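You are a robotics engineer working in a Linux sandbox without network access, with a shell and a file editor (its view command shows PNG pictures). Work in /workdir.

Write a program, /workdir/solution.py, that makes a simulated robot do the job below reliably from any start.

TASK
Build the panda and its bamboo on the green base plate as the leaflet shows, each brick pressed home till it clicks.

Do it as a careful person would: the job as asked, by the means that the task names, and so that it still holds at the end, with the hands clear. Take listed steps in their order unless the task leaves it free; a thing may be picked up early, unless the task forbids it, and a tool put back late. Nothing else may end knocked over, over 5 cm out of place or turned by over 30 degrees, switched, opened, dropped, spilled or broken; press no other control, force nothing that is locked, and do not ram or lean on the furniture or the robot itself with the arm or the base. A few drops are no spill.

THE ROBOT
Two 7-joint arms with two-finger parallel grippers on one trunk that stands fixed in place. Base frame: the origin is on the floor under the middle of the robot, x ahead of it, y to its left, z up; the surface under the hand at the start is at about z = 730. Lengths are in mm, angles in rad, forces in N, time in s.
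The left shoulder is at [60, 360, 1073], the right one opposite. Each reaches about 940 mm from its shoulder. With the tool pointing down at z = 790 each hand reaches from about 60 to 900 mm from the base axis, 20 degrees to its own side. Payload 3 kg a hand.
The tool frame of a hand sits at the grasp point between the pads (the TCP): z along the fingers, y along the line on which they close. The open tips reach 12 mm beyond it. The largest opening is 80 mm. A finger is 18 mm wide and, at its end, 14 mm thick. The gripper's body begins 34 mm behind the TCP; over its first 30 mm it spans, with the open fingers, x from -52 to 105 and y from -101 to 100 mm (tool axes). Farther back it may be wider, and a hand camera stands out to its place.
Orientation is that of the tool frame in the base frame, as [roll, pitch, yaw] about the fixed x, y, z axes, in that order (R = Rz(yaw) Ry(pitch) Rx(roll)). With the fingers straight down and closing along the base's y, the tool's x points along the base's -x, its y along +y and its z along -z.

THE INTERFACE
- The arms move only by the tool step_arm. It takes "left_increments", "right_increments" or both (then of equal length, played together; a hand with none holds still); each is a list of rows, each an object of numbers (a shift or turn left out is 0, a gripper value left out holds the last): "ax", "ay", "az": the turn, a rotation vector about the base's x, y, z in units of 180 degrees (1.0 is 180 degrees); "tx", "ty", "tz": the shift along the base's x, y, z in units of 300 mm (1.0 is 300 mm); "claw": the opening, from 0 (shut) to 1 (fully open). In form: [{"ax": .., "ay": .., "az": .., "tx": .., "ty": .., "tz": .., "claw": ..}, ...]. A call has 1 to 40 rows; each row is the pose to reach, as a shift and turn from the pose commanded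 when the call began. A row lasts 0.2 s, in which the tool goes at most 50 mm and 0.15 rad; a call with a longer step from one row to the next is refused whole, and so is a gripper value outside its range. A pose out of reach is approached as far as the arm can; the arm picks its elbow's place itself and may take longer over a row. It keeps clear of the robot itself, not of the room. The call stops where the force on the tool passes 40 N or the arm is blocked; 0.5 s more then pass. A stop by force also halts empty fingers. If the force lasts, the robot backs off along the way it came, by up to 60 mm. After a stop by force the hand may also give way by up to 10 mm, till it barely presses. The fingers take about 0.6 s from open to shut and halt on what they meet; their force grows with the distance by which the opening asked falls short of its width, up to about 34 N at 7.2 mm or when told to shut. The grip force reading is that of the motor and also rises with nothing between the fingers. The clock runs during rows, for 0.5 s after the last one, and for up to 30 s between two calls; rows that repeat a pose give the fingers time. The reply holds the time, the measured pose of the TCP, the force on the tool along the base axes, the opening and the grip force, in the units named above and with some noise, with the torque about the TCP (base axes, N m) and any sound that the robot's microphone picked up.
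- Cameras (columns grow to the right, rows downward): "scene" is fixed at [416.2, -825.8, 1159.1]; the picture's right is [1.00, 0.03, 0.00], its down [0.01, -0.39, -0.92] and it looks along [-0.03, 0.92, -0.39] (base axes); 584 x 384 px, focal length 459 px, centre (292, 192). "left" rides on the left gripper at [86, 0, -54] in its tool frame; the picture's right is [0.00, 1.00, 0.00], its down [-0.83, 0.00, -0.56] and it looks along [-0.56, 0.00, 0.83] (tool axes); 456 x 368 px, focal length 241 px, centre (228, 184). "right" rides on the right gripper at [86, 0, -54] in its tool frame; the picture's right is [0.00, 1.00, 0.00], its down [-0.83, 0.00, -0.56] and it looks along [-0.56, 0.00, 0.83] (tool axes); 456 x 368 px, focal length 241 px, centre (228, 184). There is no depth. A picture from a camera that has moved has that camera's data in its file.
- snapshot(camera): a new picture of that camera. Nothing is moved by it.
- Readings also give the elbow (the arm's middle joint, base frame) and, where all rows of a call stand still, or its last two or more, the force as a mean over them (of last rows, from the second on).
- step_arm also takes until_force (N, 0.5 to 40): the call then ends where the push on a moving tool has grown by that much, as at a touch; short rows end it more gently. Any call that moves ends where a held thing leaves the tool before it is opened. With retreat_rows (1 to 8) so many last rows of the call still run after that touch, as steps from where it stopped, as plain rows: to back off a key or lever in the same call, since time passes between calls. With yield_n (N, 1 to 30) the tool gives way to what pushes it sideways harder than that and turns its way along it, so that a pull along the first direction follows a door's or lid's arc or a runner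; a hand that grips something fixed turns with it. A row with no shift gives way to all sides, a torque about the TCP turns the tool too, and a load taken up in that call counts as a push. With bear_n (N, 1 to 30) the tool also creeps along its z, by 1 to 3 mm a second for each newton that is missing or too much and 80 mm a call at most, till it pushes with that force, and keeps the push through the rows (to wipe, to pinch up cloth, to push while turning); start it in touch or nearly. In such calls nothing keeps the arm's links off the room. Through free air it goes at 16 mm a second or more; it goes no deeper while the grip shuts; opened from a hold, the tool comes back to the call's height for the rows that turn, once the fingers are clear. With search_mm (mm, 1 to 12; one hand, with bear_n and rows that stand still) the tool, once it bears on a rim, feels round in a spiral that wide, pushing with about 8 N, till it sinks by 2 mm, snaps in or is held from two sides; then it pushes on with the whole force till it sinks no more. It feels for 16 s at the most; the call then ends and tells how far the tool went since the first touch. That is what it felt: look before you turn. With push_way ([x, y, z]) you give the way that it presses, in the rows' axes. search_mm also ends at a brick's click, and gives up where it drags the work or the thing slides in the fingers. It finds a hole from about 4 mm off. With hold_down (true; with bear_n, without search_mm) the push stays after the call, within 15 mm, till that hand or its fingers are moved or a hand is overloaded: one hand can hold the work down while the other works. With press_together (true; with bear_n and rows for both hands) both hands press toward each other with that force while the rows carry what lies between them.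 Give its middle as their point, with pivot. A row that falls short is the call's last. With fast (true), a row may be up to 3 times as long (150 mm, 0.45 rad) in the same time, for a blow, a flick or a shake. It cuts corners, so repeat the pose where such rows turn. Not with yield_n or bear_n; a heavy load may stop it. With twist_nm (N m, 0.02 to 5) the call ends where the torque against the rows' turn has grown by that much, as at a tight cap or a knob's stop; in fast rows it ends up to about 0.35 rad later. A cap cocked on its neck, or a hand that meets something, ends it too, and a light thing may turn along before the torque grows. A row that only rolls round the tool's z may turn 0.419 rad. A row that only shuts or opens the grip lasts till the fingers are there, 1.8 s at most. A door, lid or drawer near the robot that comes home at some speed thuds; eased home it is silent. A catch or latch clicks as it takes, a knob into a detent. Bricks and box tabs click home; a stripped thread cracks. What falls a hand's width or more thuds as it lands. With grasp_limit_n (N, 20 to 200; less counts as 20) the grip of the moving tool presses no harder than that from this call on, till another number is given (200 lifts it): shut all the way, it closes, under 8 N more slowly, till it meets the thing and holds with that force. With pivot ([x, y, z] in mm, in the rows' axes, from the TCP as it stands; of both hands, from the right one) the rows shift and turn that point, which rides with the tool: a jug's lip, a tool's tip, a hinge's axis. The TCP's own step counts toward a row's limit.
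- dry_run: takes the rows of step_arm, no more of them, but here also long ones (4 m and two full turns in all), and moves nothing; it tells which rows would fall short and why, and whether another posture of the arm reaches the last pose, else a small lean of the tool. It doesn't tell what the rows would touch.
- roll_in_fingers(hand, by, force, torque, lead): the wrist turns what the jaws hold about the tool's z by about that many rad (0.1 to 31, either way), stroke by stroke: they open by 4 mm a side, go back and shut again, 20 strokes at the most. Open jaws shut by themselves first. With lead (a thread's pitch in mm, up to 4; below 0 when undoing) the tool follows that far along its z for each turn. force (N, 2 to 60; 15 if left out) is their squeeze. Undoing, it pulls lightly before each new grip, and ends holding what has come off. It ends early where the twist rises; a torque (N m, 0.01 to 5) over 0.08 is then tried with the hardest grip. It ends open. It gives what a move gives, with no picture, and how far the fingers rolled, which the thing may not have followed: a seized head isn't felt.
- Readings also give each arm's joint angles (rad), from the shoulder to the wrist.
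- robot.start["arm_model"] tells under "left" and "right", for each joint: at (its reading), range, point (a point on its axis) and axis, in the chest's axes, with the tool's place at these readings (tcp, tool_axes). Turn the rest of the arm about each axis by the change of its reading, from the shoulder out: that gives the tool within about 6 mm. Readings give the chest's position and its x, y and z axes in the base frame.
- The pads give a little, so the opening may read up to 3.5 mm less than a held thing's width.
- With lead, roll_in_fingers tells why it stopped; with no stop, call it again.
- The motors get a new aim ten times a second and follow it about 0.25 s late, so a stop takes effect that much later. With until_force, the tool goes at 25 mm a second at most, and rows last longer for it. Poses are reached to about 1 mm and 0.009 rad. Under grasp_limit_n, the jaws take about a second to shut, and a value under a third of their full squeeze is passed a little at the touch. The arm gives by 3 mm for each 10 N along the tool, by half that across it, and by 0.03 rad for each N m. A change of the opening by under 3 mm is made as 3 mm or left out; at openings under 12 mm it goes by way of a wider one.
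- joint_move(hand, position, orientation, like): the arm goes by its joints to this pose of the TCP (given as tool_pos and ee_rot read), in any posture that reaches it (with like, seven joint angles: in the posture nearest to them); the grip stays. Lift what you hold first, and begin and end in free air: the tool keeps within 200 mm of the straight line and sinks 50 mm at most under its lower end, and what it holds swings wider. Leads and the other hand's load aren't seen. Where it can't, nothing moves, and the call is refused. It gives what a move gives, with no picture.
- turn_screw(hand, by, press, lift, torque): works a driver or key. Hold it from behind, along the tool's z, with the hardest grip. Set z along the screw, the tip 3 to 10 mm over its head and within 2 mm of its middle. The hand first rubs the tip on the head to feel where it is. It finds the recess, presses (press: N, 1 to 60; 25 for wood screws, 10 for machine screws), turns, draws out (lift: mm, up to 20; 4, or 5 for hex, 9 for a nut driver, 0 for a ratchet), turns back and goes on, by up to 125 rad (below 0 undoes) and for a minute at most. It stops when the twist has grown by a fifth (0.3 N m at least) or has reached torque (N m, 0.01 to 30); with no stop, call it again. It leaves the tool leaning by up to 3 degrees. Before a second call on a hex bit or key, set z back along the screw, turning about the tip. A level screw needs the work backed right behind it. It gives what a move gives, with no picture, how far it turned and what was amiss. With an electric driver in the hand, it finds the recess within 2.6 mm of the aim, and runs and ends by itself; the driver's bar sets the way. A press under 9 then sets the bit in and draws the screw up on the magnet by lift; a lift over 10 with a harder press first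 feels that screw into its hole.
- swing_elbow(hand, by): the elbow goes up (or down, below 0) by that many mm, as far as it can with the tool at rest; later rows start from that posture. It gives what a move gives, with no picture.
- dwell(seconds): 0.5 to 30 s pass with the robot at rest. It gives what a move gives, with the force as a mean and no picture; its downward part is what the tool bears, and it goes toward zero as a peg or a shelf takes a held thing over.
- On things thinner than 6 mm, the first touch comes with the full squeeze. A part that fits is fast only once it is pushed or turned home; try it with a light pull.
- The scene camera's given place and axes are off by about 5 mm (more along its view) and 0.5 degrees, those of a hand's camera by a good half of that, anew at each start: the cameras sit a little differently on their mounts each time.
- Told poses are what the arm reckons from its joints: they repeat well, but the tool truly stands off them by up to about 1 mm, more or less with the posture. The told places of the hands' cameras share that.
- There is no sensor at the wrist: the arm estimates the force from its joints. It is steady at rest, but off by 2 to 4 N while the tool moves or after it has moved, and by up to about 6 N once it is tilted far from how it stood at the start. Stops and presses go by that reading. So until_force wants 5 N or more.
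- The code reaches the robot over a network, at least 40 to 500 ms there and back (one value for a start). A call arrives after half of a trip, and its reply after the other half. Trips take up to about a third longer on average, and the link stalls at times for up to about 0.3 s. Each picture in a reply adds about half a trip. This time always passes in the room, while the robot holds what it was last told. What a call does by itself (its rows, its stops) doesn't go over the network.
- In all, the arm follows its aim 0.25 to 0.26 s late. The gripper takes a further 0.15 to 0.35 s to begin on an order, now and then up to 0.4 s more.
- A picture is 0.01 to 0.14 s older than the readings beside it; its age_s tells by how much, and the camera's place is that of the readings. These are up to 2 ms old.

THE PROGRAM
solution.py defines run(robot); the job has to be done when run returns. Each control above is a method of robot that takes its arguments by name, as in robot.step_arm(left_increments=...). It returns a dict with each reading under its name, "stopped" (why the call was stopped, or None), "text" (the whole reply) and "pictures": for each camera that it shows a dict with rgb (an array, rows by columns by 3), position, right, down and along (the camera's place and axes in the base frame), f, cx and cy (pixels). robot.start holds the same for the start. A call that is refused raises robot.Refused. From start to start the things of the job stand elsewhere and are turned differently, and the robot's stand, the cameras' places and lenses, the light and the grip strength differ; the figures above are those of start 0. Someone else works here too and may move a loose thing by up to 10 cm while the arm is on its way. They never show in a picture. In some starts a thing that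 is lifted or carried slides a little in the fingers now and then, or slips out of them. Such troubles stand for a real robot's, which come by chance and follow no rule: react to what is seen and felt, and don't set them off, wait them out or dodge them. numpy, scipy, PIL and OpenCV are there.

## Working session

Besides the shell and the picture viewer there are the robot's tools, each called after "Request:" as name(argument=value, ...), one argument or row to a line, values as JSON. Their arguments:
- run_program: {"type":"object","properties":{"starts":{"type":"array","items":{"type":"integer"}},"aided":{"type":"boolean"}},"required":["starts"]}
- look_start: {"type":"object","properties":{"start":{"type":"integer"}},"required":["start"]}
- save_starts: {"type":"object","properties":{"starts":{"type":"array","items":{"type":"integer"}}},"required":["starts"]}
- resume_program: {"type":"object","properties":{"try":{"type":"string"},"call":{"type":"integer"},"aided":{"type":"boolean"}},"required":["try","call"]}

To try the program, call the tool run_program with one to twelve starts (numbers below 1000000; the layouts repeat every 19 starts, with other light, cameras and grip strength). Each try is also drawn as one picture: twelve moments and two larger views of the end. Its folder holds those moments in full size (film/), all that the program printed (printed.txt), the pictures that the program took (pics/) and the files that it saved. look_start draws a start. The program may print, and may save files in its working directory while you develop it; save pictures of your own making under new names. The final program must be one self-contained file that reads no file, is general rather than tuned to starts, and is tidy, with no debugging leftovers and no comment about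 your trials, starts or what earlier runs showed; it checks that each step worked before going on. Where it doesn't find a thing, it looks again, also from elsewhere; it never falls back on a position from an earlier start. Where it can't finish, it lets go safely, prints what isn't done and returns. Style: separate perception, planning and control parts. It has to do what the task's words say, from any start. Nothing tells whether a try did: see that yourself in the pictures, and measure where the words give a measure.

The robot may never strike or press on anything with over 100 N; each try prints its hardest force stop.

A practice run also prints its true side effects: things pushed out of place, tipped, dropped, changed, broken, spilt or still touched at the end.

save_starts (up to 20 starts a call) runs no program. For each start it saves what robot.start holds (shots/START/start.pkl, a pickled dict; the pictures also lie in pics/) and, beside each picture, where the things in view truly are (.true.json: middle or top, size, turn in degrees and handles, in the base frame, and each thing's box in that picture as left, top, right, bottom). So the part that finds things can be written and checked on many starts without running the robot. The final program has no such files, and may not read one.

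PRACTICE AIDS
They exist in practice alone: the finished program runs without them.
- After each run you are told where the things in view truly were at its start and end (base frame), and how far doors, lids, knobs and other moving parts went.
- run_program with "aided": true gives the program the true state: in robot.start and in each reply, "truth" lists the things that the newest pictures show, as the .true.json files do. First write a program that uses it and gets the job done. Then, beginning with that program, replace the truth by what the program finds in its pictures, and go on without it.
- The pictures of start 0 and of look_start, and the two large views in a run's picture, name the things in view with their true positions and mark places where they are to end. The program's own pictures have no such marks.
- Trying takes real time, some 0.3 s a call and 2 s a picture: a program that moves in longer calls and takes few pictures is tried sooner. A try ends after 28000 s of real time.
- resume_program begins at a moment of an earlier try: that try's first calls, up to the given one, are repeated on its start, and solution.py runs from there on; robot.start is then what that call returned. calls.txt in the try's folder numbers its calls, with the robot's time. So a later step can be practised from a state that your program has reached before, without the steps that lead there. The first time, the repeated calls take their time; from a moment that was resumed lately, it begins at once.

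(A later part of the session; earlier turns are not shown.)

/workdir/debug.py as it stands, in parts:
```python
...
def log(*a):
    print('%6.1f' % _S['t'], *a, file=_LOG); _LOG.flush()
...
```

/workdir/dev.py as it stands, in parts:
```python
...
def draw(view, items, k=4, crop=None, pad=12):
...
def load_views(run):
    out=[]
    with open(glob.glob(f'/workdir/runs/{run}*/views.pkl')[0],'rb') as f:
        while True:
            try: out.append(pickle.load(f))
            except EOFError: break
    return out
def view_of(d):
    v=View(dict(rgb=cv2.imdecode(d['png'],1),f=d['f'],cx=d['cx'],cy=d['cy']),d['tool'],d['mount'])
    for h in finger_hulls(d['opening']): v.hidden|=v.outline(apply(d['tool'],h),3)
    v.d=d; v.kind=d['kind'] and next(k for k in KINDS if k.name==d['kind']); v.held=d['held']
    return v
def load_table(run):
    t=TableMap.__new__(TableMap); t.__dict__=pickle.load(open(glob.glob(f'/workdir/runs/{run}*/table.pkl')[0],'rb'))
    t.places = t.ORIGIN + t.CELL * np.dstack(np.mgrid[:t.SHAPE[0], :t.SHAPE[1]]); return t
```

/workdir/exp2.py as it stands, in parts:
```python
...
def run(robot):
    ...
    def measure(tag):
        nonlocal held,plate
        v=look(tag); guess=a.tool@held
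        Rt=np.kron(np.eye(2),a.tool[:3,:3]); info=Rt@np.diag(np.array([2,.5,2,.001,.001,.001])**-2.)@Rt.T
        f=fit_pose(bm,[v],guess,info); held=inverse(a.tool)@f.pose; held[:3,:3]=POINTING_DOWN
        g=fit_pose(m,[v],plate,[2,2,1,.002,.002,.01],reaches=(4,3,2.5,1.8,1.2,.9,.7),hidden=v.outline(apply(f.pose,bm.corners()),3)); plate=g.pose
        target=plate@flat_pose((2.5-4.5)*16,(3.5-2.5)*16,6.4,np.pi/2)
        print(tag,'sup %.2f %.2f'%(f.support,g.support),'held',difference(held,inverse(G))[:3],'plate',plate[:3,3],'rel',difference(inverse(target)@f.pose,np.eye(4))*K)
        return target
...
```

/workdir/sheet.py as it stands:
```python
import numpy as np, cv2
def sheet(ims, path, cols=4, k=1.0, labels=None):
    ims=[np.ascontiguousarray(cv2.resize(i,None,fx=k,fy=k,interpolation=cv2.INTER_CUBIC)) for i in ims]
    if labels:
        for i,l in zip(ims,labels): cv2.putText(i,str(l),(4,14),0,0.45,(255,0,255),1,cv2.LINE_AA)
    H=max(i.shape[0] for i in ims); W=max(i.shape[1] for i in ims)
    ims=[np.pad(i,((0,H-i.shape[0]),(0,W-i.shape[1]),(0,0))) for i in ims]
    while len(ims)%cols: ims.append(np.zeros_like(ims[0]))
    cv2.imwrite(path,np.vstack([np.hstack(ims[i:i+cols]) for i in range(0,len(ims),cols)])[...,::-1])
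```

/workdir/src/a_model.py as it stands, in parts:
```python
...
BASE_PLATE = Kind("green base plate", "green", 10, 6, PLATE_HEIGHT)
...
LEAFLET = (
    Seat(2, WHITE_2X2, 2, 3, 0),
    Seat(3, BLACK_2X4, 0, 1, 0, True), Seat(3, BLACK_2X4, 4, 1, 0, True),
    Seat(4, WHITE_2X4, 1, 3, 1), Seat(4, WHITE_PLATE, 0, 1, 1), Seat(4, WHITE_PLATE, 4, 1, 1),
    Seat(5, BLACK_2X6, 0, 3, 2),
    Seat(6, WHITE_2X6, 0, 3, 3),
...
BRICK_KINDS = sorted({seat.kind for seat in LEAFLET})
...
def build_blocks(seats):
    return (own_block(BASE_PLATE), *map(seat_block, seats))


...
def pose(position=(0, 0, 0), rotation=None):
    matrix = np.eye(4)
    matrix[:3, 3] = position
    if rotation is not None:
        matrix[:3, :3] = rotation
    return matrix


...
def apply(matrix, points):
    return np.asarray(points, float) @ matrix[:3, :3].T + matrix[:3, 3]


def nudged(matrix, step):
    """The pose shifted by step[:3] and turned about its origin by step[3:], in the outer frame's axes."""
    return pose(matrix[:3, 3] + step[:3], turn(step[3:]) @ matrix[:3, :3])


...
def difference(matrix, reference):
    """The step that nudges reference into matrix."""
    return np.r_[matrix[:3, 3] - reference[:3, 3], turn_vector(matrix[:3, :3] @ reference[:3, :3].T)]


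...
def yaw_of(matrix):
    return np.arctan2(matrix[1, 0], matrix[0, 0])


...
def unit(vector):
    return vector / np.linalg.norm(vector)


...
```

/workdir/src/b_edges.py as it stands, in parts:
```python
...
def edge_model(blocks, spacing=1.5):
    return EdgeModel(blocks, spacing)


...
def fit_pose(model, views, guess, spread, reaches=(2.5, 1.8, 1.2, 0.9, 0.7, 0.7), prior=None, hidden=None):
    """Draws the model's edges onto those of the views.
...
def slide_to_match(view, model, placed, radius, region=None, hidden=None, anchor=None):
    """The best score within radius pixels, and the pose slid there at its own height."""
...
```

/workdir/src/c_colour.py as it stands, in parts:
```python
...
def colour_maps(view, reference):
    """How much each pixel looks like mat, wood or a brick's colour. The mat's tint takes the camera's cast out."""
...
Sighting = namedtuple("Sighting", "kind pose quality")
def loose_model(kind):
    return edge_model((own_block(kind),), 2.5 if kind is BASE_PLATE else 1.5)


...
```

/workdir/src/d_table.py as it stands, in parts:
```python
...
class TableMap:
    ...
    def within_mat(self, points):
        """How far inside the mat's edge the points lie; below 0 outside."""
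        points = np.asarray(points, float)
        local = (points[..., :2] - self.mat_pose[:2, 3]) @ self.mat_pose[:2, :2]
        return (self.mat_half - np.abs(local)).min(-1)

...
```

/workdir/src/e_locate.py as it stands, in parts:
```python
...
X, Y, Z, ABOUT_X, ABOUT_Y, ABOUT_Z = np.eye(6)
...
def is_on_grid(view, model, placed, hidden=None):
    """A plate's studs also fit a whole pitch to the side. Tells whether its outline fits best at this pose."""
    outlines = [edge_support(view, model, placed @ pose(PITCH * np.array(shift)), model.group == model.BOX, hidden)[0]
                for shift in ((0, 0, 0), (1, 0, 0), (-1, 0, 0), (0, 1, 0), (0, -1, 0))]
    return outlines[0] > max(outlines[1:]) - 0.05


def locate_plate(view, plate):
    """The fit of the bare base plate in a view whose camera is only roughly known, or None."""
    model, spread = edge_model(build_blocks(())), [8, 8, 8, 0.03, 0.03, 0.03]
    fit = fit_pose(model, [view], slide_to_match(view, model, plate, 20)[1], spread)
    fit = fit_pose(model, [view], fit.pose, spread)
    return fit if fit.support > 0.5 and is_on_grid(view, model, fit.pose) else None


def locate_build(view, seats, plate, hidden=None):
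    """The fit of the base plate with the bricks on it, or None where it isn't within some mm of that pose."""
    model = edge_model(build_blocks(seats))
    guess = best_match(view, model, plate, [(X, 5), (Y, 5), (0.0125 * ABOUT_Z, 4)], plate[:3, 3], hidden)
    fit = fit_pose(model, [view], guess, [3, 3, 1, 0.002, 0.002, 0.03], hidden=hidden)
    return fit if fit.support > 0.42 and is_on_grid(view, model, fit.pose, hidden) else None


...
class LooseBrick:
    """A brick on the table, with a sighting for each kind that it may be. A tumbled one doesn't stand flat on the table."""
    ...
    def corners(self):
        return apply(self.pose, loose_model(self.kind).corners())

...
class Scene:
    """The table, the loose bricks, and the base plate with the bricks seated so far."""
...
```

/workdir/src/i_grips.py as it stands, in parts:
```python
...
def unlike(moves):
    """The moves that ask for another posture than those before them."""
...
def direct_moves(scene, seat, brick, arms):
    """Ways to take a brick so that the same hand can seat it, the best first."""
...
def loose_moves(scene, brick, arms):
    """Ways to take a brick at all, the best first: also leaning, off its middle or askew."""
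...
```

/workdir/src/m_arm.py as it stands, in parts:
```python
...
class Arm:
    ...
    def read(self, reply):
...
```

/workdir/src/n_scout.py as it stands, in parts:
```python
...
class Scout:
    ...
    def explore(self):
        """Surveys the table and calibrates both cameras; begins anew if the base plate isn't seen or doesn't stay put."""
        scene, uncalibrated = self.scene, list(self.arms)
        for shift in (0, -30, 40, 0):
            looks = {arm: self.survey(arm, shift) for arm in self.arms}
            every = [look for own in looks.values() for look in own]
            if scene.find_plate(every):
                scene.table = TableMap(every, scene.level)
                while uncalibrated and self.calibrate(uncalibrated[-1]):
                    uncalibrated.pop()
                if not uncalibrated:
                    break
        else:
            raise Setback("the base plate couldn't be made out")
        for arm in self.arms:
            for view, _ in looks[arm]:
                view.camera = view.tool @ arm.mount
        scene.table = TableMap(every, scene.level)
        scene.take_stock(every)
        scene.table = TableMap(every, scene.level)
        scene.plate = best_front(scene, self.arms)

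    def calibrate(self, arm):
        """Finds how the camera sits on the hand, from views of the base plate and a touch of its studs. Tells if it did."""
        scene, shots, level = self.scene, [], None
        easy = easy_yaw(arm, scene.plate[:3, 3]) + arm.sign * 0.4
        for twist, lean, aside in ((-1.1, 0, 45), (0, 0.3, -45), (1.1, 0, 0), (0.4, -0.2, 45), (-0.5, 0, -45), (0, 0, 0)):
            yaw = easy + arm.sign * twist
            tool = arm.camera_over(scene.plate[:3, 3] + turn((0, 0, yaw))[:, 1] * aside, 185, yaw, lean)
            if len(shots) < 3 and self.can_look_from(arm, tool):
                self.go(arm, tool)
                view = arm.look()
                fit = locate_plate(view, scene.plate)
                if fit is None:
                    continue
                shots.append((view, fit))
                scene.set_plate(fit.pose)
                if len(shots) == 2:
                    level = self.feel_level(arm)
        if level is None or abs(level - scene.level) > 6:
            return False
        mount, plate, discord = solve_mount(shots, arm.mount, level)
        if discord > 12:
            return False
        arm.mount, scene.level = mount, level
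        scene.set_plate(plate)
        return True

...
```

```bash
cd /workdir && f(){ awk -v s=$2 '/== seat/{on=($4==s)} on' runs/$1/log.txt | sed 's/  */ /g; s/\[ /[/g; s/\. / /g; s/\.\]/]/g; s/ brick//' | cut -c1-150; }; f 023_start5 7 | tail -42; f 023_start9 13 | tail -44
```

```text
 369.1 == seat 7 white 2x6 cpu 34 13:20:09 call 202
 369.1 move left white 2x6 direct [521 -177.5 756.5] w 32.0 lean 0 up [0 0 1]
 372.2 #34 identify white 2x6 -> 0.79 [519.3 -175.9 736.2] [-1.8 1.6 -0.7 0.8 -0.3 14.5]
 375.9 feel 7 free left [0.3 0.6 0.2] F [0.4 1.2 -0.1] w 42.8
 377.9 fingers 0 30.8
 380.9 #35 held 0.69 [-0.9 -0.3 -0.7 -2.8 -0.1 -3.7]
 380.9 #35 build 0.71 [0.3 0.7 -0.5 -1 1.2 1.7]
 383.3 feel 7 free left [-0.3 1 -0.5] F [-1 -1.2 0 ] w 30.9 rel [1 0.2 8.5] [-2.2 -0.8 1.9]
 384.4 lower_onto [-0.8 -1.2 -0.1] rel [0 -0.6 8.5] [-2.2 1.2 1.9]
 387.9 feel 27.0 touch left [1.8 -0.7 16.2] F [-1.8 1.4 2.8] w 30.9 rel [-0.2 0 2.6] [5.8 1.2 -5.1]
 389.5 feel 35 free left [1.1 -0.5 9.7] F [-5.1 5.8 26.9] w 30.9 rel [-0.3 0 2.4] [9.8 -14.8 -4.2]
 390.6 feel 35 free left [1.3 -0.2 9 ] F [-4.8 6.4 24 ] w 30.8 rel [-0.3 -0.1 1.5] [-16.2 18.4 -3 ]
 391.7 feel 35 free left [1.4 -0.3 9.7] F [-4.7 5.4 26.6] w 30.9 rel [-0.3 -0.3 1.2] [-18.2 -14.8 -2.1]
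 393.0 press_held [-1.1 0.5 3.2] rel [-0.3 -0.3 1.2] [-12.2 -10.8 -3.1]
 393.0 #36 held 0.71 [-0.1 -0 0.1 -0.5 0.1 -0.6]
 395.2 fingers 39.9 39.9
 401.9 feel 30.0 touch left [1.8 -0.6 15.6] F [-0.2 0.2 2.2] w 0.0
 404.2 tipheight 0.4 white 2x6 0.0 {'click': 0, 'pop': 0}
 409.4 feel 30.0 touch left [2.9 -2.2 15.5] F [-0.2 2.3 4.7] w 0.0
 411.7 tipheight 0.0 white 2x6 16.0 {'click': 0, 'pop': 0}
 416.9 feel 30.0 touch left [0.8 -2.1 15.3] F [0.1 -0.8 0.9] w 0.0
 419.2 tipheight 0.0 white 2x6 -16.0 {'click': 0, 'pop': 0}
 424.2 feel 30.0 touch left [2 -0.6 15.5] F [-2 0.4 5.5] w 0.0
 426.6 tipheight 0.0 white 2x6 0.0 {'click': 0, 'pop': 0}
 431.7 feel 30.0 touch left [1.8 -1.9 15.4] F [-1.7 -1.6 2.9] w 0.0
 434.3 tipheight 0.1 white 2x6 32.0 {'click': 0, 'pop': 0}
 439.8 feel 30.0 touch left [1.7 -1.4 15.6] F [-0.3 0.3 3.4] w 0.0
 442.1 tipheight 0.3 white 2x6 -32.0 {'click': 0, 'pop': 0}
 447.0 feel 30.0 touch left [1.6 -1.1 15.9] F [-3.2 1 3.9] w 0.0
 449.4 tipheight 0.4 white 2x6 0.0 {'click': 0, 'pop': 0}
 501.9 == seat 13 white 2x6 cpu 39 13:23:44 call 284
 506.3 move right white 2x6 direct [530.2 -294.9 755.9] w 32.0 lean 0 up [0 0 1]
 510.5 #48 identify white 2x6 -> 0.84 [530 -294.8 736.3] [-0.2 0.1 -0.1 1.1 -0.3 0.8]
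 514.1 feel 7 free left [-0.5 -0.6 -0 ] F [1.3 -2.2 3 ] w 42.9
 516.0 fingers 0 30.8
 519.2 #49 held 0.75 [0.2 0.1 -0.5 1.3 -0.2 -0.5]
 519.2 #49 build 0.60 [-0.2 -0.6 0.2 -0.6 0.4 -11.1]
 521.6 feel 7 free left [-0.6 -0.7 0.2] F [-0.2 1.2 3.4] w 30.8 rel [0.8 -0.3 9.2] [1.3 -4.9 0.8]
 522.6 lower_onto [-0.9 0.8 3.3] rel [-0.2 0.4 8.1] [1.3 -4.9 0.8]
 525.5 feel 27.0 touch left [1 0.7 16.9] F [-0.8 -1.2 5.3] w 30.8 rel [-0.3 0.2 2.8] [1.3 -4.9 0.8]
 527.6 feel 35 touch left [1.2 0.3 8.7] F [-1.4 0 3.8] w 30.8 rel [-0.6 0.9 1 ] [-20.7 19.3 0.7]
 528.9 press_held [-1 -0.4 9.8] rel [-0.5 0.8 0.9] [-8.7 5.3 0.7]
 528.9 #50 held 0.73 [-0.1 0 -0.1 -0.3 0.4 0.8]
 531.8 fingers 39.8 40.0
 538.0 feel 30.0 touch left [1.5 1.2 16 ] F [0.3 -2.4 3.5] w 0.0
 540.2 tipheight 0.7 white 2x6 0.0 {'click': 0, 'pop': 0}
 544.9 feel 30.0 touch left [1.6 1.4 15.8] F [1 -2.9 4.7] w 0.0
 547.1 tipheight 0.5 white 2x6 16.0 {'click': 0, 'pop': 0}
 552.0 HEARD pop
 552.0 feel 30.0 touch left [0.9 0.6 15.3] F [-0.1 -2.7 8.7] w 0.0
 554.2 tipheight 0.1 white 2x6 -16.0 {'click': 0, 'pop': 1}
 559.0 feel 30.0 touch left [2 1.9 15.6] F [2 -1.1 3.1] w 0.0
 561.4 tipheight 0.2 white 2x6 0.0 {'click': 0, 'pop': 1}
 566.4 feel 30.0 touch left [1.4 2.6 15.3] F [0.4 -1.6 3.6] w 0.0
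 568.7 tipheight -0.1 white 2x6 32.0 {'click': 0, 'pop': 1}
 574.0 HEARD click
 574.0 feel 30.0 touch left [2.1 1.1 15.3] F [0 -2.4 5.7] w 0.0
 576.2 tipheight -0.2 white 2x6 -32.0 {'click': 1, 'pop': 1}
 581.1 feel 30.0 touch left [1.7 2.3 15.3] F [-1 -2.6 5.9] w 0.0
 583.2 tipheight 0.1 white 2x6 0.0 {'click': 1, 'pop': 1}
 583.2 tipheight inf white 1x2 0.0 {'click': 1, 'pop': 1}
 583.2 tipheight inf white 1x2 0.0 {'click': 1, 'pop': 1}
 583.2 tipheight inf black 1x2 0.0 {'click': 1, 'pop': 1}
 583.2 tipheight inf black 1x2 0.0 {'click': 1, 'pop': 1}
 583.2 tipheight inf white 2x2 0.0 {'click': 1, 'pop': 1}
```

```bash
cd /workdir && grep -h HEARD runs/02[23]*/log.txt | awk '{$1="";print}' | sort | uniq -c; ls shots/0 shots/0/pics; python3 -c "
import json,glob
d=json.load(open(glob.glob('shots/0/**/*left*.true.json',recursive=True)[0]))
print(json.dumps(d)[:900])"; ls runs/023_start9; head -c 1500 runs/023_start9/calls.txt
```

```text
    193  HEARD click
      8  HEARD pop
shots/0:
pics
start.pkl

shots/0/pics:
000_left.json
000_left.png
000_left.true.json
000_right.json
000_right.png
000_right.true.json
000_scene.json
000_scene.png
000_scene.true.json
{"time_s": 0.0, "things": [{"name": "green base plate", "centre": [515.0, 54.0, 741.0], "size": [160.0, 96.0, 11.0], "yaw": 80.0, "tilt": 0, "foot_top_z": [736.0, 747.0], "box": [27, 94, 166, 181]}, {"name": "white two-by-two brick", "centre": [341.0, 533.0, 742.0], "size": [32.0, 32.0, 23.0], "yaw": 34.0, "tilt": 0, "foot_top_z": [730.0, 753.0]}, {"name": "black two-by-four brick", "centre": [335.0, 52.0, 748.0], "size": [64.0, 32.0, 23.0], "yaw": -112.0, "tilt": 0, "foot_top_z": [736.0, 759.0]}, {"name": "black two-by-four brick", "centre": [626.0, -9.0, 748.0], "size": [64.0, 32.0, 23.0], "yaw": 160.0, "tilt": 0,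 "foot_top_z": [736.0, 759.0], "box": [68, 188, 97, 231]}, {"name": "white two-by-two building plate", "centre": [651.0, 280.0, 739.0], "size": [32.0, 32.0, 11.0], "yaw": 8.0, "tilt": 12, "foot_top_z": [730.0, 748.0], "box": [256, 210, 277, 226]}, {"name": "white two-by-two bu
calls.txt
film
film.png
log.txt
pics
printed.txt
solution.py
state0.pkl
state1.pkl
state10.pkl
state11.pkl
state12.pkl
state13.pkl
state14.pkl
state15.pkl
state16.pkl
state17.pkl
state18.pkl
state2.pkl
state3.pkl
state4.pkl
state5.pkl
state6.pkl
state7.pkl
state8.pkl
state9.pkl
table.pkl
views.pkl
1 2.5 s step_arm
2 5.2 s step_arm
3 5.5 s snapshot
4 7.8 s step_arm
5 8.2 s snapshot
6 10.6 s step_arm
7 10.9 s snapshot
8 13.4 s step_arm
9 13.7 s snapshot
10 17.0 s step_arm
11 18.6 s step_arm
12 18.9 s snapshot
13 21.3 s step_arm
14 21.6 s snapshot
15 23.9 s step_arm
16 24.4 s snapshot
17 27.0 s step_arm
18 27.3 s snapshot
19 32.7 s dry_run
20 37.8 s step_arm
21 38.0 s snapshot
22 38.8 s dry_run
23 41.9 s step_arm
24 42.2 s snapshot
25 43.0 s dry_run
26 44.8 s step_arm
27 48.2 s step_arm
28 49.3 s step_arm
29 49.7 s dry_run
30 52.4 s step_arm
31 53.0 s snapshot
32 57.7 s step_arm
33 58.0 s dry_run
34 62.3 s step_arm
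35 62.5 s snapshot
36 63.2 s dry_run
37 66.3 s step_arm
38 66.7 s snapshot
39 67.4 s dry_run
40 69.2 s step_arm
41 72.5 s step_arm
42 73.5 s step_arm
43 73.8 s dry_run
44 76.5 s step_arm
45 76.8 s snapshot
46 95.9 s dry_run
47 98.3 s step_arm
48 98.6 s snapshot
49 101.9 s step_arm
50 103.8 s step_arm
51 104.2 s dry_run
52 106.6 s step_arm
53 106.9 s snapshot
54 109.1 s step_arm
55 112.0 s step_arm
56 113.2 s step_arm
57 113.5 s snapshot
58 115.9 s step_arm
59 117.0 s step_arm
60 118.5 s step_arm
61 122.3 s step_arm
62 123.5 s step_arm
63 124.6 s step_arm
64 128.3 s step_arm
65 128.6 s dry_run
66 132.4 s step_arm
67 132.7 s snapshot
68 135.9 s step_arm
69 137.8 s step_arm
70 138.3 s dry_run
71 140.6 s step_arm
72 140.9 s snapshot
73 143.4 s step_arm
74 144.4 s step_arm
75 148.2 s step_arm
76 149.5 s step_arm
77 151.1 s step_arm
78 152.1 s step_arm
79 152.6 s dry
```

```bash
cd /workdir && grep -B3 -A5 "HEARD pop" runs/023_start{8,16,13}/log.txt runs/023_start9/log.txt -h | sed 's/  */ /g; s/\[ /[/g; s/\. / /g; s/\.\]/]/g; s/ brick//' | cut -c1-140 | head -64
```

```text
 635.2 HEARD click
 635.2 feel 19.2 touch left [1.6 0.3 10.8] F [1.2 -0.3 1.4] w 30.7 rel [-0.3 -0.3 0.3] [2.1 3 2.7]
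 636.5 press_held [0.1 -1.4 3.8] rel [-0.3 -0.2 0.4] [3.1 11.8 3.6]
 638.4 HEARD pop
 638.4 fingers 39.7 39.8
 644.7 HEARD click
 644.7 feel 30.0 touch left [2.2 -0.4 15.9] F [-1.1 -0.7 4.6] w 0.0
 647.0 tipheight 0.3 green 2x2 0.0 {'click': 2, 'pop': 1}
 647.0 == seat 17 orange 2x2 cpu 45 13:27:38 call 356
--
 429.6 lower_onto [2.6 2 -1.1] rel [-1.1 0.2 8.8] [-0 2.2 0.8]
 432.8 HEARD click
 432.8 feel 16.0 touch left [1.4 -1.4 8.7] F [2.1 1.2 -0.8] w 30.7 rel [-2 0 -0.4] [-0 2.2 2.8]
 433.7 HEARD pop
 433.7 press_held [1.6 -1.9 1.2] rel [-1.7 0.2 -0.2] [7 9.2 -6.1]
 433.7 #53 held 0.61 [0 -0 0 0.7 0 -0.2]
 435.3 HEARD click
 435.3 fingers 39.7 39.7
 436.1 == seat 13 white 2x6 cpu 39 13:22:21 call 305
--
 509.3 lower_onto [0.6 -1.3 2.8] rel [-1.1 0.3 5.7] [-2.2 1.1 3.4]
 512.1 HEARD click
 512.1 feel 16.0 touch left [1.8 0.1 8.5] F [0.8 -0.9 3.7] w 30.8 rel [-0.9 0.7 -0.6] [-2.2 -1 3.9]
 513.1 HEARD pop
 513.1 press_held [0.6 2.5 5.7] rel [-1.1 0.6 -0.5] [-0.2 5 11.5]
 513.1 #55 held 0.79 [-0.1 -0 0 0.6 -0 -0.6]
 515.3 fingers 39.8 39.8
 521.4 HEARD click
 521.4 feel 30.0 touch left [2 -1.6 13.7] F [-1.1 -1.3 7.1] w 0.0
--
 563.9 tipheight 2.1 white 2x6 0.0 {'click': 0, 'pop': 0}
 568.9 feel 30.0 touch left [0.6 3.3 16.5] F [-0.5 0.1 2.6] w 0.0
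 570.8 tipheight 1.1 white 2x6 16.0 {'click': 0, 'pop': 0}
 575.9 HEARD pop
 575.9 feel 30.0 touch left [1 0.3 15.6] F [-0.9 -2.5 3.4] w 0.0
 577.7 tipheight 0.3 white 2x6 -16.0 {'click': 0, 'pop': 1}
 583.1 HEARD click
 583.1 feel 30.0 touch left [0.6 2.6 15.4] F [-2.5 -2.2 4.5] w 0.0
 584.9 tipheight -0.1 white 2x6 0.0 {'click': 1, 'pop': 1}
--
 448.3 lower_onto [-0.1 0.8 0.5] rel [0.2 -0.3 7.8] [-1.9 -4.9 4.1]
 451.5 HEARD click
 451.5 feel 16.0 touch left [0.8 -2 9.2] F [0.2 1.2 1.1] w 31.1 rel [-0 -0.1 0 ] [0.1 2.3 4 ]
 452.7 HEARD pop
 452.7 press_held [-0.5 1.5 3.3] rel [0.8 0.3 0.2] [0.1 -14.9 2.1]
 452.7 #44 held 0.40 [0 0 0.1 0.4 -0 -0.4]
 454.9 fingers 40.1 40.2
 461.6 HEARD click
 461.6 feel 30.0 touch left [1.1 -1.8 15.4] F [0 0.5 2.2] w 0.0
--
 540.2 tipheight 0.7 white 2x6 0.0 {'click': 0, 'pop': 0}
 544.9 feel 30.0 touch left [1.6 1.4 15.8] F [1 -2.9 4.7] w 0.0
 547.1 tipheight 0.5 white 2x6 16.0 {'click': 0, 'pop': 0}
 552.0 HEARD pop
 552.0 feel 30.0 touch left [0.9 0.6 15.3] F [-0.1 -2.7 8.7] w 0.0
 554.2 tipheight 0.1 white 2x6 -16.0 {'click': 0, 'pop': 1}
 559.0 feel 30.0 touch left [2 1.9 15.6] F [2 -1.1 3.1] w 0.0
 561.4 tipheight 0.2 white 2x6 0.0 {'click': 0, 'pop': 1}
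 566.4 feel 30.0 touch left [1.4 2.6 15.3] F [0.4 -1.6 3.6] w 0.0
--
 665.8 lower_onto [-0.6 0.6 -1.3] rel [-0.7 0.2 7.8] [5.2 -3.1 -2.7]
 669.0 HEARD click
 669.0 feel 19.2 touch left [1.3 -0.4 10.4] F [-0.2 0.6 -0.6] w 31.1 rel [-0.2 0.1 -0.1] [3.2 -3.1 -2.7]
 670.2 HEARD pop
```

```bash
cd /workdir && rm -f v/*.png && cat > t2.py <<'E'
exec(open('dev.py').read())
ims=[]
for run in ('023_start6','023_start15'):
    V=load_views(run)
    for d in V:
        if d['by']!='calibrate': continue
        v=view_of(d); model=edge_model(build_blocks(())); spread=[8,8,8,.03,.03,.03]
        fit=fit_pose(model,[v],slide_to_match(v,model,d['plate'],20)[1],spread); fit=fit_pose(model,[v],fit.pose,spread)
        print(run,d['n'],d['side'],'%.2f'%fit.support,is_on_grid(v,model,fit.pose),difference(fit.pose,d['plate'])*[1,1,1,1e3,1e3,1e3],'grain %.2f'%v.grain)
        if len([i for i in ims if i[0]==run])<3 and fit.support<0.5: ims.append((run,draw(v,[(model,fit.pose)],k=2,crop=(60,40,400,330))))
    
cv2.imwrite('v/a.png',np.vstack([np.hstack([i[1] for i in ims[:2]]),np.hstack([i[1] for i in ims[3:5]])])[...,::-1])
E
python3 t2.py | cut -c5-130 | awk 'NR<14 || (NR>22 && NR<34)'
```

```text
start6 8 left 0.35 True [  6.     2.11  -0.96  21.68 -22.8   18.74] grain 0.77
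start6 9 left 0.66 False [-11.23  -0.36  -7.12   6.66   1.64   3.21] grain 0.67
start6 10 left 0.65 False [-8.56  1.29 -5.91  5.68  5.84  4.51] grain 0.56
start6 11 left 0.39 False [-11.44   3.11  -1.35  25.55  12.3   -6.98] grain 0.66
start6 12 left 0.63 False [-12.07  -2.71  -6.74   8.79  -5.5    6.08] grain 0.60
start6 13 left 0.61 False [-10.44  -1.71  -6.15   8.59   2.49   3.42] grain 0.67
start6 22 left 0.36 True [  4.14   3.09  -0.53  21.73 -26.88   9.57] grain 0.73
start6 23 left 0.65 False [-12.64  -0.13  -7.08   3.31   1.33  -2.67] grain 0.64
start6 24 left 0.66 False [-9.93  1.59 -6.25  2.76  6.92 -0.8 ] grain 0.58
start6 25 left 0.37 False [-13.7    3.75  -1.05  25.97   7.71  -7.97] grain 0.65
start6 26 left 0.73 True [ 2.03 -2.23 -5.8   8.02 -0.99 -0.34] grain 0.61
start6 27 left 0.73 True [ 2.    0.56 -6.15  5.95  4.16 -2.96] grain 0.69
start6 28 right 0.33 True [-15.21   5.98   1.44  22.91  12.15  13.95] grain 1.06
start6 46 right 0.64 False [12.44 -3.86  7.32  7.92 -3.57  3.05] grain 1.15
start6 55 right 0.80 True [-4.72 -1.17  6.88  5.27  8.56 13.92] grain 1.03
start6 56 right 0.39 True [  3.78  -2.     2.25  -0.82 -32.53   2.23] grain 1.07
start6 57 right 0.30 True [  9.02   1.16  -0.49  34.81 -23.47   3.68] grain 1.12
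start6 58 right 0.64 False [15.94 -0.34  7.54  8.97 -2.84 -2.06] grain 1.15
start15 8 left 0.73 True [ 0.38  1.22 -0.72  2.92  2.45 -6.86] grain 1.00
start15 9 left 0.69 True [-0.03 -0.12 -0.8  -2.01  6.38  6.58] grain 1.11
start15 10 left 0.68 True [ 0.97 -0.2  -0.79 -0.77  2.9   0.87] grain 0.99
start15 11 right 0.20 False [13.12 -9.65 -0.48 10.99 56.24  9.93] grain 0.49
start15 12 right 0.35 True [-0.81 -1.09 -2.74 41.22 16.67 -6.41] grain 0.48
start15 13 right 0.27 True [-10.5  -13.82  -1.47  25.69  33.07  -0.86] grain 0.51
```

View /workdir/v/a.png

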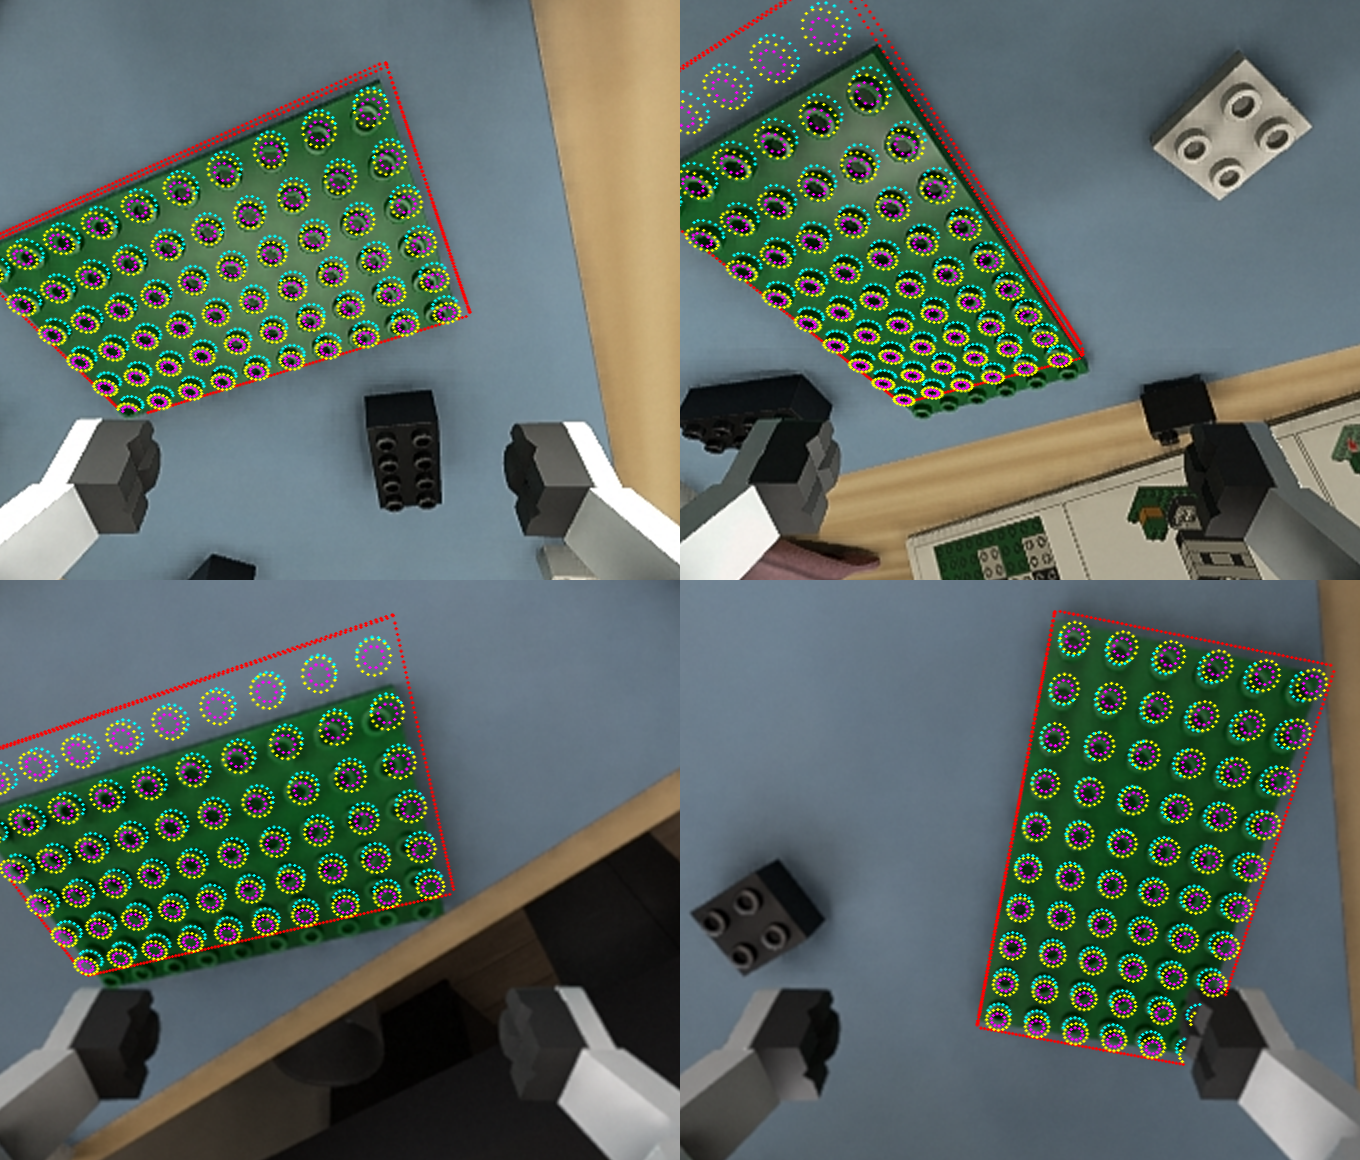

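```bash
cd /workdir && python3 - <<'E'
p='src/e_locate.py'; s=open(p).read()
a=s.index("def locate_plate("); b=s.index("def locate_build(")
s=s[:a]+'''def locate_plate(view, maps, plate):
    """The fit of the bare base plate in a view whose camera is only roughly known, or None."""
    model, spread, ray = edge_model(build_blocks(())), [8, 8, 8, 0.03, 0.03, 0.03], unit(plate[:3, 3] - view.eye)
    matches = [slide_to_match(view, model, nudged(plate, np.r_[ray * farther, 0, 0, yaw]), 30, maps["green"])
               for farther, yaw in product(np.arange(-18, 19, 3), (-0.03, 0, 0.03))]
    fits = [fit_pose(model, [view], fit_pose(model, [view], guess, spread).pose, spread)
            for _, guess in sorted(matches, key=lambda match: -match[0])[:3]]
    return max((fit for fit in fits if fit.support > 0.5 and is_on_grid(view, model, fit.pose)),
               key=lambda fit: fit.support, default=None)


'''+s[b:]
open(p,'w').write(s)
p='src/n_scout.py'; s=open(p).read()
s=s.replace("fit = locate_plate(view, scene.plate)","fit = locate_plate(view, colour_maps(view, arm.tint), scene.plate)")
open(p,'w').write(s)
E
cat > t2.py <<'E'
exec(open('dev.py').read())
from multiprocessing import Pool
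def job(run):
    rng=np.random.default_rng(1); out=[]
    for d in [d for d in load_views(run) if d['by']=='calibrate'][:14]:
        v=view_of(d); m=colour_maps(v,d['tint']); t=time.process_time()
        f=locate_plate(v,m,d['plate']); t=time.process_time()-t
        g=None
        if f:
            g=locate_plate(v,m,nudged(f.pose,rng.normal(size=6)*[5,5,7,.008,.008,.02]))
        out.append('%.2f'%f.support+('' if g and np.abs(difference(g.pose,f.pose)[:3]).max()<1 else '!') if f else 'none')
    return run,out,t
for r in Pool(6).map(job,[p.split('/')[-1] for p in sorted(glob.glob('runs/023*'))]): print(r[0],*r[1],'%.1fs'%r[2])
E
nproc; OMP_NUM_THREADS=1 python3 t2.py
```

```text
2
023_start10 0.65 0.64 0.63 0.70 0.72 0.70 1.0s
023_start11 0.64 0.72 0.73 0.72 0.77 0.78 1.1s
023_start12 0.58 0.60 0.59 0.58 0.60! 0.58 0.65 0.70 0.65 0.68! 1.0s
023_start13 0.72 0.72 0.70 0.67 0.71 0.62 none 0.64 1.0s
023_start14 0.69 0.71 0.72 0.72 0.70 0.79 0.81 0.82 0.81 1.1s
023_start15 0.73 0.69 0.68 0.67 0.75 0.63 0.61 0.67 0.70 0.67 0.76 0.63 0.60 0.69 1.2s
023_start16 0.61 0.68 0.66 0.60 0.65 0.66! 0.68 0.74 0.74 0.67! 1.0s
023_start5 0.69 0.74 0.74 0.63 0.68 0.62 1.1s
023_start6 0.71 0.78 0.76 0.72 0.74 0.72 0.72 0.78 0.76 0.73! 0.74 0.73 0.81 0.75 1.0s
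023_start7 0.73 0.75 0.77 0.63 0.69 0.62 1.2s
023_start8 0.65 0.68 0.67 0.68 0.67! 0.64 0.70 0.74 0.71 1.1s
023_start9 0.62 0.65 0.66 0.76 0.78 0.69 1.1s
```

```bash
cd /workdir && cat > t2.py <<'E'
exec(open('dev.py').read())
def lp(view,maps,plate):
    model, spread, ray = edge_model(build_blocks(())), [8, 8, 8, 0.03, 0.03, 0.03], unit(plate[:3, 3] - view.eye)
    matches = [slide_to_match(view, model, nudged(plate, np.r_[ray * farther, 0, 0, yaw]), 30, maps["green"])
               for farther, yaw in product(np.arange(-18, 19, 3), (-0.03, 0, 0.03))]
    for s,guess in sorted(matches, key=lambda match: -match[0])[:4]:
        f=fit_pose(model, [view], fit_pose(model, [view], guess, spread).pose, spread)
        print('   %.2f %.2f'%(s,f.support),is_on_grid(view,model,f.pose),difference(f.pose,plate)*[1,1,1,1e3,1e3,1e3])
for run,ks in (('023_start13',[6]),('023_start12',[4,9]),('023_start8',[4])):
    rng=np.random.default_rng(1)
    for k,d in enumerate([d for d in load_views(run) if d['by']=='calibrate'][:14]):
        v=view_of(d); m=colour_maps(v,d['tint']); 
        if k in ks:
            f=locate_plate(v,m,d['plate'])
            print(run,k,d['n']); 
            if f is None: lp(v,m,d['plate']); continue
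            e=rng.normal(size=6)*[5,5,7,.008,.008,.02]; print(e); lp(v,m,nudged(f.pose,e))
        else: rng.normal(size=6)
E
OMP_NUM_THREADS=1 python3 t2.py
```

```text
023_start13 6 14
   1.47 0.39 True [ 10.55   4.33  -3.73  26.56 -19.7   19.74]
   1.39 0.39 True [ 10.56   4.32  -3.75  26.48 -20.06  19.78]
   1.36 0.39 True [ 10.48   4.21  -3.66  26.9  -19.13  19.77]
   1.35 0.56 True [ 6.39  3.19 -0.01 12.09 -5.36  3.07]
023_start12 4 12
[-13.56  -9.45  -1.22  -0.     0.     0.  ]
   1.33 0.32 True [12.31 14.76  7.13 25.85 -0.33 -2.34]
   1.31 0.31 True [12.47 15.32  7.89 32.63  2.43 -2.8 ]
   1.28 0.27 True [ 12.67  15.63   8.06  38.56 -30.13  33.07]
   1.28 0.35 True [ 13.79  12.75   3.76  -2.53 -12.78   1.82]
023_start12 9 17
[ 4.4  -5.36  6.4  -0.   -0.01 -0.01]
   1.37 0.27 True [-13.1    5.53  -0.44  38.    10.6   12.68]
   1.32 0.23 True [-10.39   3.76  -1.46  -9.41   7.52 -33.9 ]
   1.28 0.36 True [-8.04  5.24 -4.85  1.26 11.48  7.57]
   1.26 0.40 True [-6.9   4.8  -5.73 20.23  1.31 14.19]
023_start8 4 12
[-13.56  -9.45  -1.22  -0.     0.     0.  ]
   1.42 0.36 True [12.62 15.07  7.47 25.97 -2.48 -3.92]
   1.36 0.36 True [12.56 15.09  7.51 26.31 -2.91 -3.7 ]
   1.34 0.36 True [12.59 15.15  7.59 27.11 -2.78 -3.66]
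   1.32 0.35 True [12.91 15.5   8.03 30.64 -1.91 -3.03]
```

```bash
cd /workdir && python3 - <<'E'
p='src/e_locate.py'; s=open(p).read()
a=s.index("def locate_plate("); b=s.index("def locate_build(")
s=s[:a]+'''def locate_plate(view, maps, plate):
    """The fit of the bare base plate in a view whose camera is only roughly known, or None."""
    model, spread, ray = edge_model(build_blocks(())), [8, 8, 8, 0.03, 0.03, 0.03], np.r_[unit(plate[:3, 3] - view.eye), 0, 0, 0]
    fits = []
    for radius, step in ((30, 4.5), (8, 2.5), (5, 1.5)):
        matches = [slide_to_match(view, model, nudged(plate, step * (farther * ray + 0.006 * yaw * ABOUT_Z)), radius, maps["green"])
                   for farther, yaw in product(range(-4, 5), (-1, 0, 1))]
        _, plate = max(matches, key=lambda match: match[0])
        fits.append(fit_pose(model, [view], fit_pose(model, [view], plate, spread).pose, spread))
    return max((fit for fit in fits if fit.support > 0.5 and is_on_grid(view, model, fit.pose)),
               key=lambda fit: fit.support, default=None)


'''+s[b:]
open(p,'w').write(s)
E
cat > t2.py <<'E'
exec(open('dev.py').read())
from multiprocessing import Pool
def job(run):
    rng=np.random.default_rng(1); out=[]
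    for d in [d for d in load_views(run) if d['by']=='calibrate'][:14]:
        v=view_of(d); m=colour_maps(v,d['tint']); t=time.process_time()
        f=locate_plate(v,m,d['plate']); t=time.process_time()-t
        g=None
        if f:
            g=locate_plate(v,m,nudged(f.pose,rng.normal(size=6)*[5,5,7,.008,.008,.02]))
        out.append('%.2f'%f.support+('' if g and np.abs(difference(g.pose,f.pose)[:3]).max()<1 else '!' if g is None else '!!') if f else 'none')
    return run,out,t
for r in Pool(2).map(job,[p.split('/')[-1] for p in sorted(glob.glob('runs/023*'))]): print(r[0],*r[1],'%.1fs'%r[2])
E
OMP_NUM_THREADS=1 python3 t2.py
```

```text
023_start10 0.65 0.64 0.63 0.70 0.72 0.70 1.5s
023_start11 0.63 0.72 0.73 0.72 0.77 0.78 1.5s
023_start12 0.58 0.60 0.59 0.58 0.60 0.58 0.65 0.70 0.65 0.68 1.6s
023_start13 0.72 0.72 0.70 0.67 0.71 0.62 0.56 0.64 1.6s
023_start14 0.69 0.71 0.72 0.72 0.70 0.79 0.81 0.82 0.81 1.5s
023_start15 0.73 0.69 0.68 0.67 0.75 0.63 0.61 0.67 0.70 0.68 0.76 0.63 0.60 0.69 1.6s
023_start16 0.61 0.68 0.67 0.60 0.65 0.66 0.68 0.74 0.74 0.67 1.5s
023_start5 0.69 0.74 0.74 0.63 0.68 0.62 1.5s
023_start6 0.71 0.78 0.76 0.72 0.74 0.72 0.72 0.78 0.76 0.73 0.74 0.73 0.81 0.75 1.8s
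023_start7 0.73 0.75 0.77 0.63 0.69 0.62 1.5s
023_start8 0.65 0.68 0.67 0.68 0.67 0.64 0.70 0.74 0.71 1.5s
023_start9 0.62 0.65 0.66 0.76 0.78 0.69 1.4s
```

```bash
cd /workdir && cat > hs.py <<'E'
import sys,glob,re,numpy as np
for d in sorted(glob.glob(f'/workdir/runs/{sys.argv[1]}*')):
    S={'left':[],'right':[]}; C={'left':[],'right':[]}; B={'left':[],'right':[]}; first=False; click=False
    for l in open(d+'/log.txt'):
        l=re.sub(r'\s+',' ',l).replace('[ ','[').replace(' ]',']'); w=l.split()
        if w[1]=='move': side=w[2]; first='plate' not in l; thin=not first
        elif len(w)>3 and w[2]=='held' and first:
            first=False; S[side].append([float(x) for x in re.search(r'\[(.*)\]',l)[1].split()][:3])
        elif len(w)>4 and w[2]=='build' and w[3]!='None' and 'side' in dir():
            B[side].append([float(x) for x in re.search(r'\[(.*)\]',l)[1].split()][:3])
        elif 'HEARD click' in l: click=True
        elif w[1]=='feel':
            m=re.search(r'rel \[(\S+) (\S+) (\S+)\]',l)
            if click and m and not thin and w[2]!='35': C[side].append([float(x) for x in m.groups()])
            click=False
    print(d[-8:],*['%s n%d held %s build z %.1f click %s |'%(s[0],len(S[s]),np.round(np.median(S[s],0),1),np.median(B[s],0)[2],np.round(np.median(C[s],0),1) if C[s] else '') for s in S if S[s]])
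E
python3 hs.py 023 | sed 's/  */ /g'
```

```text
_start10 l n5 held [ 0. -0.1 -0.4] build z -0.3 click [0.2 0.1 0.4] | r n6 held [ 0. 0.2 -0.4] build z 0.0 click [-0.1 0.2 0.2] |
_start11 l n3 held [0.5 0. 0.4] build z 0.6 click [0.1 0.1 0.2] | r n7 held [ 0. 0.2 -0.8] build z 0.1 click [0.3 0.5 0.1] |
_start12 l n1 held [ 0. 0.5 -2.1] build z 1.7 click [-0.2 0.1 0.2] | r n3 held [-0.1 0.6 -0.8] build z -0.1 click [0.4 0.2 0.1] |
_start13 l n13 held [ 0. 0.1 -0.7] build z 0.1 click [0.2 0. 0.2] | r n4 held [-0. -0.2 -0.5] build z 0.0 click [-0.2 -0.1 1. ] |
_start14 l n12 held [ 0.1 0. -0.6] build z 0.2 click [-0.2 -0.3 0.1] | r n5 held [ 0. -0.1 -0.5] build z 0.2 click [-0.3 0. -0. ] |
_start15
_start16 l n13 held [ 0.1 0.2 -1.5] build z 1.4 click [-0.2 -0. -0.2] | r n4 held [ 0. 0.4 -0.5] build z 0.1 click [0. 0.1 0.3] |
3_start5 l n3 held [ 0. -0.3 -0.3] build z -0.4 click [-0.3 0.1 0. ] | r n3 held [-0.1 0.1 -0.9] build z 0.2 click [0.2 0.2 0.3] |
3_start6
3_start7 l n7 held [-0.1 0. -0.1] build z -1.1 click [-0.1 -0.4 0. ] | r n3 held [ 0.3 -0.1 -0.2] build z -0.2 click [ 0.5 -0.1 0. ] |
3_start8 l n4 held [-0.2 -0.6 -1. ] build z 0.6 click [-0.1 -0.2 0.2] | r n13 held [ 0.1 0. -0.8] build z 0.4 click [-0.2 -0.3 0.2] |
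3_start9 l n14 held [ 0. 0.1 -0.6] build z -0.3 click [ 0.1 -0.1 0. ] | r n3 held [ 0.1 0.2 -0.6] build z 0.4 click [-0.5 -0.6 -0.3] |
```

```bash
cd /workdir && cat >> dev.py <<'E'
class FakeArm: pass
def load_state(run,n):
    st=pickle.load(open(glob.glob(f'/workdir/runs/{run}/state{n}.pkl')[0],'rb')); names={k.name:k for k in BRICK_KINDS}
    sc=Scene(); sc.table=load_table(run+'/'); sc.plate=st['plate']; sc.level=st['level']; sc.seats=LEAFLET[:st['seats']]
    sc.loose=[LooseBrick([Sighting(names[n],p,q) for n,p,q in x]) for x in st['loose']]
    arms=[]
    for a,tool in zip(st['arms'],st['tools']):
        x=FakeArm(); x.__dict__.update(a); x.tool=tool; x.kind=x.held=None; arms.append(x)
    return sc,arms
def map_image(sc,k=2):
    t=sc.table; im=np.zeros(t.SHAPE+(3,),np.uint8); im[t.top]=(70,50,20); im[t.within_mat(t.places)>0]=(40,60,110)
    h=t.height>0; im[h]=cv2.applyColorMap(np.uint8(np.clip(t.height*2.5,0,255)),cv2.COLORMAP_JET)[...,::-1][h]
    im=cv2.resize(im,None,fx=k,fy=k,interpolation=cv2.INTER_NEAREST)
    for c in [b.corners() for b in sc.loose]+[apply(sc.plate,loose_model(BASE_PLATE).corners())]:
        cv2.polylines(im,[cv2.convexHull(np.int32(((c[:,:2]-t.ORIGIN)/3*k)[:,::-1]))],True,(255,255,255))
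    return im[:270*k][::-1,::-1]
E
rm -f v/*.png; cat > t2.py <<'E'
exec(open('dev.py').read())
ims=[]
for run,n in (('023_start5',8),('023_start10',13),('023_start11',12),('023_start7',12)):
    sc,arms=load_state(run,n); seat=LEAFLET[n]
    for b in sc.loose:
        if b.kind==seat.kind:
            ms=list(islice(unlike(loose_moves(sc,b,arms)),30))
            print(run,b.pose[:3,3],np.degrees(yaw_of(b.pose)),'direct',len(list(direct_moves(sc,seat,b,arms))),'loose',len(ms))
    ims.append(map_image(sc,2)[::1])
cv2.imwrite('v/a.png',cv2.resize(np.vstack([np.hstack(ims[:2]),np.hstack(ims[2:])]),None,fx=.6,fy=.6,interpolation=cv2.INTER_AREA)[...,::-1])
E
python3 t2.py; ./lg 023_start11 12 12 | head -12;  ./lg 023_start10 13 13 | head -5; ./lg 023_start7 12 12 | head -12
```

```text
 593.5 == seat 12 white 1x2 cpu 62 13:26:26 call 351
 593.5 unreachable right [(array([240.5, 390.2, 755.1]), -31, 0, 0.0), (array([386.3, 100.8, 838.4]), -9, 0, 0.0)]
 593.5 unreachable right [(array([240.5, 388.9, 756.7]), -31, 12, 0.0), (array([386.3, 99.5, 840 ]), -9, 12, 0.0)]
 593.5 unreachable right [(array([240.5, 381.2, 755.1]), 149, 0, 1.2), (array([386.3, 100.8, 838.4]), -9, 0, 0.0)]
 593.5 unreachable right [(array([240.5, 391.8, 757.1]), -31, 15, 1.7), (array([386.3, 102.4, 840.3]), -9, 15, 0.0)]
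 593.5 unreachable right [(array([240.5, 379.6, 757.1]), 149, 15, 1.2), (array([386.3, 102.4, 840.3]), -9, 15, 0.0)]
 593.5 unreachable right [(array([240.5, 382.4, 756.7]), 149, 12, 2.2), (array([386.3, 99.5, 840 ]), -9, 12, 0.0)]
 593.5 unreachable right [(array([240.5, 385.7, 755.1]), 59, 0, 0.0)]
 593.5 unreachable right [(array([240.5, 385.7, 755.1]), -121, 0, 0.0)]
 593.5 unreachable right [(array([240.5, 385.7, 755.1]), -31, 0, 0.0)]
 593.5 unreachable right [(array([241.8, 385.7, 756.7]), 59, 12, 0.0)]
 593.5 unreachable right [(array([239.2, 385.7, 756.7]), 59, 12, 0.0)]
 535.6 == seat 13 white 2x6 cpu 44 13:24:51 call 315
 535.6 unreachable right [(array([719.1, -516.6, 760.8]), -150, 34, 1.3)]
 535.6 SETBACK no hand gets at the white 2x6
 538.4 unreachable right [(array([719.1, -516.6, 760.8]), -150, 34, 1.3)]
 538.4 SETBACK no hand gets at the white 2x6
 447.7 == seat 12 white 1x2 cpu 39 13:23:42 call 298
 447.7 unreachable), 133, 0, 0.4), (array([563.2, -118.5, 839 ]), -2, 0, 0.0)]
 447.7 unreachable), 134, 12, 0.4), (array([563.2, -117.2, 840.6]), -2, 12, 0.0)]
 447.7 unreachable), 133, 0, 0.4)]
 447.7 unreachable), 133, 12, 0.4)]
 447.7 move left white 1x2 RELOCATE [520.8 441.6 749.8] w 32.0 lean 0 up [-0 0 1]
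 454.4 #49 identify white 1x2 -> 0.73 [522.7 441.7 730.2] [2 0.2 -0.1 -0 -0 4.5]
 457.8 feel 7 free
 459.6 laying [0 0 1] True lean 0 [-0 0 10]
 459.6 unreachable), -120, 0, 0.0)]
 459.6 unreachable), -118, 0, 0.0)]
 459.6 unreachable), -118, 0, 0.0)]Traceback (most recent call last):
  File "/workdir/t2.py", line 4, in <module>
    sc,arms=load_state(run,n); seat=LEAFLET[n]
            ~~~~~~~~~~^^^^^^^
  File "<string>", line 52, in load_state
  File "<string>", line 47, in load_table
IndexError: list index out of range
```

View /workdir/v/a.png

```text
The path /workdir/v/a.png does not exist. Please provide a valid path.
```

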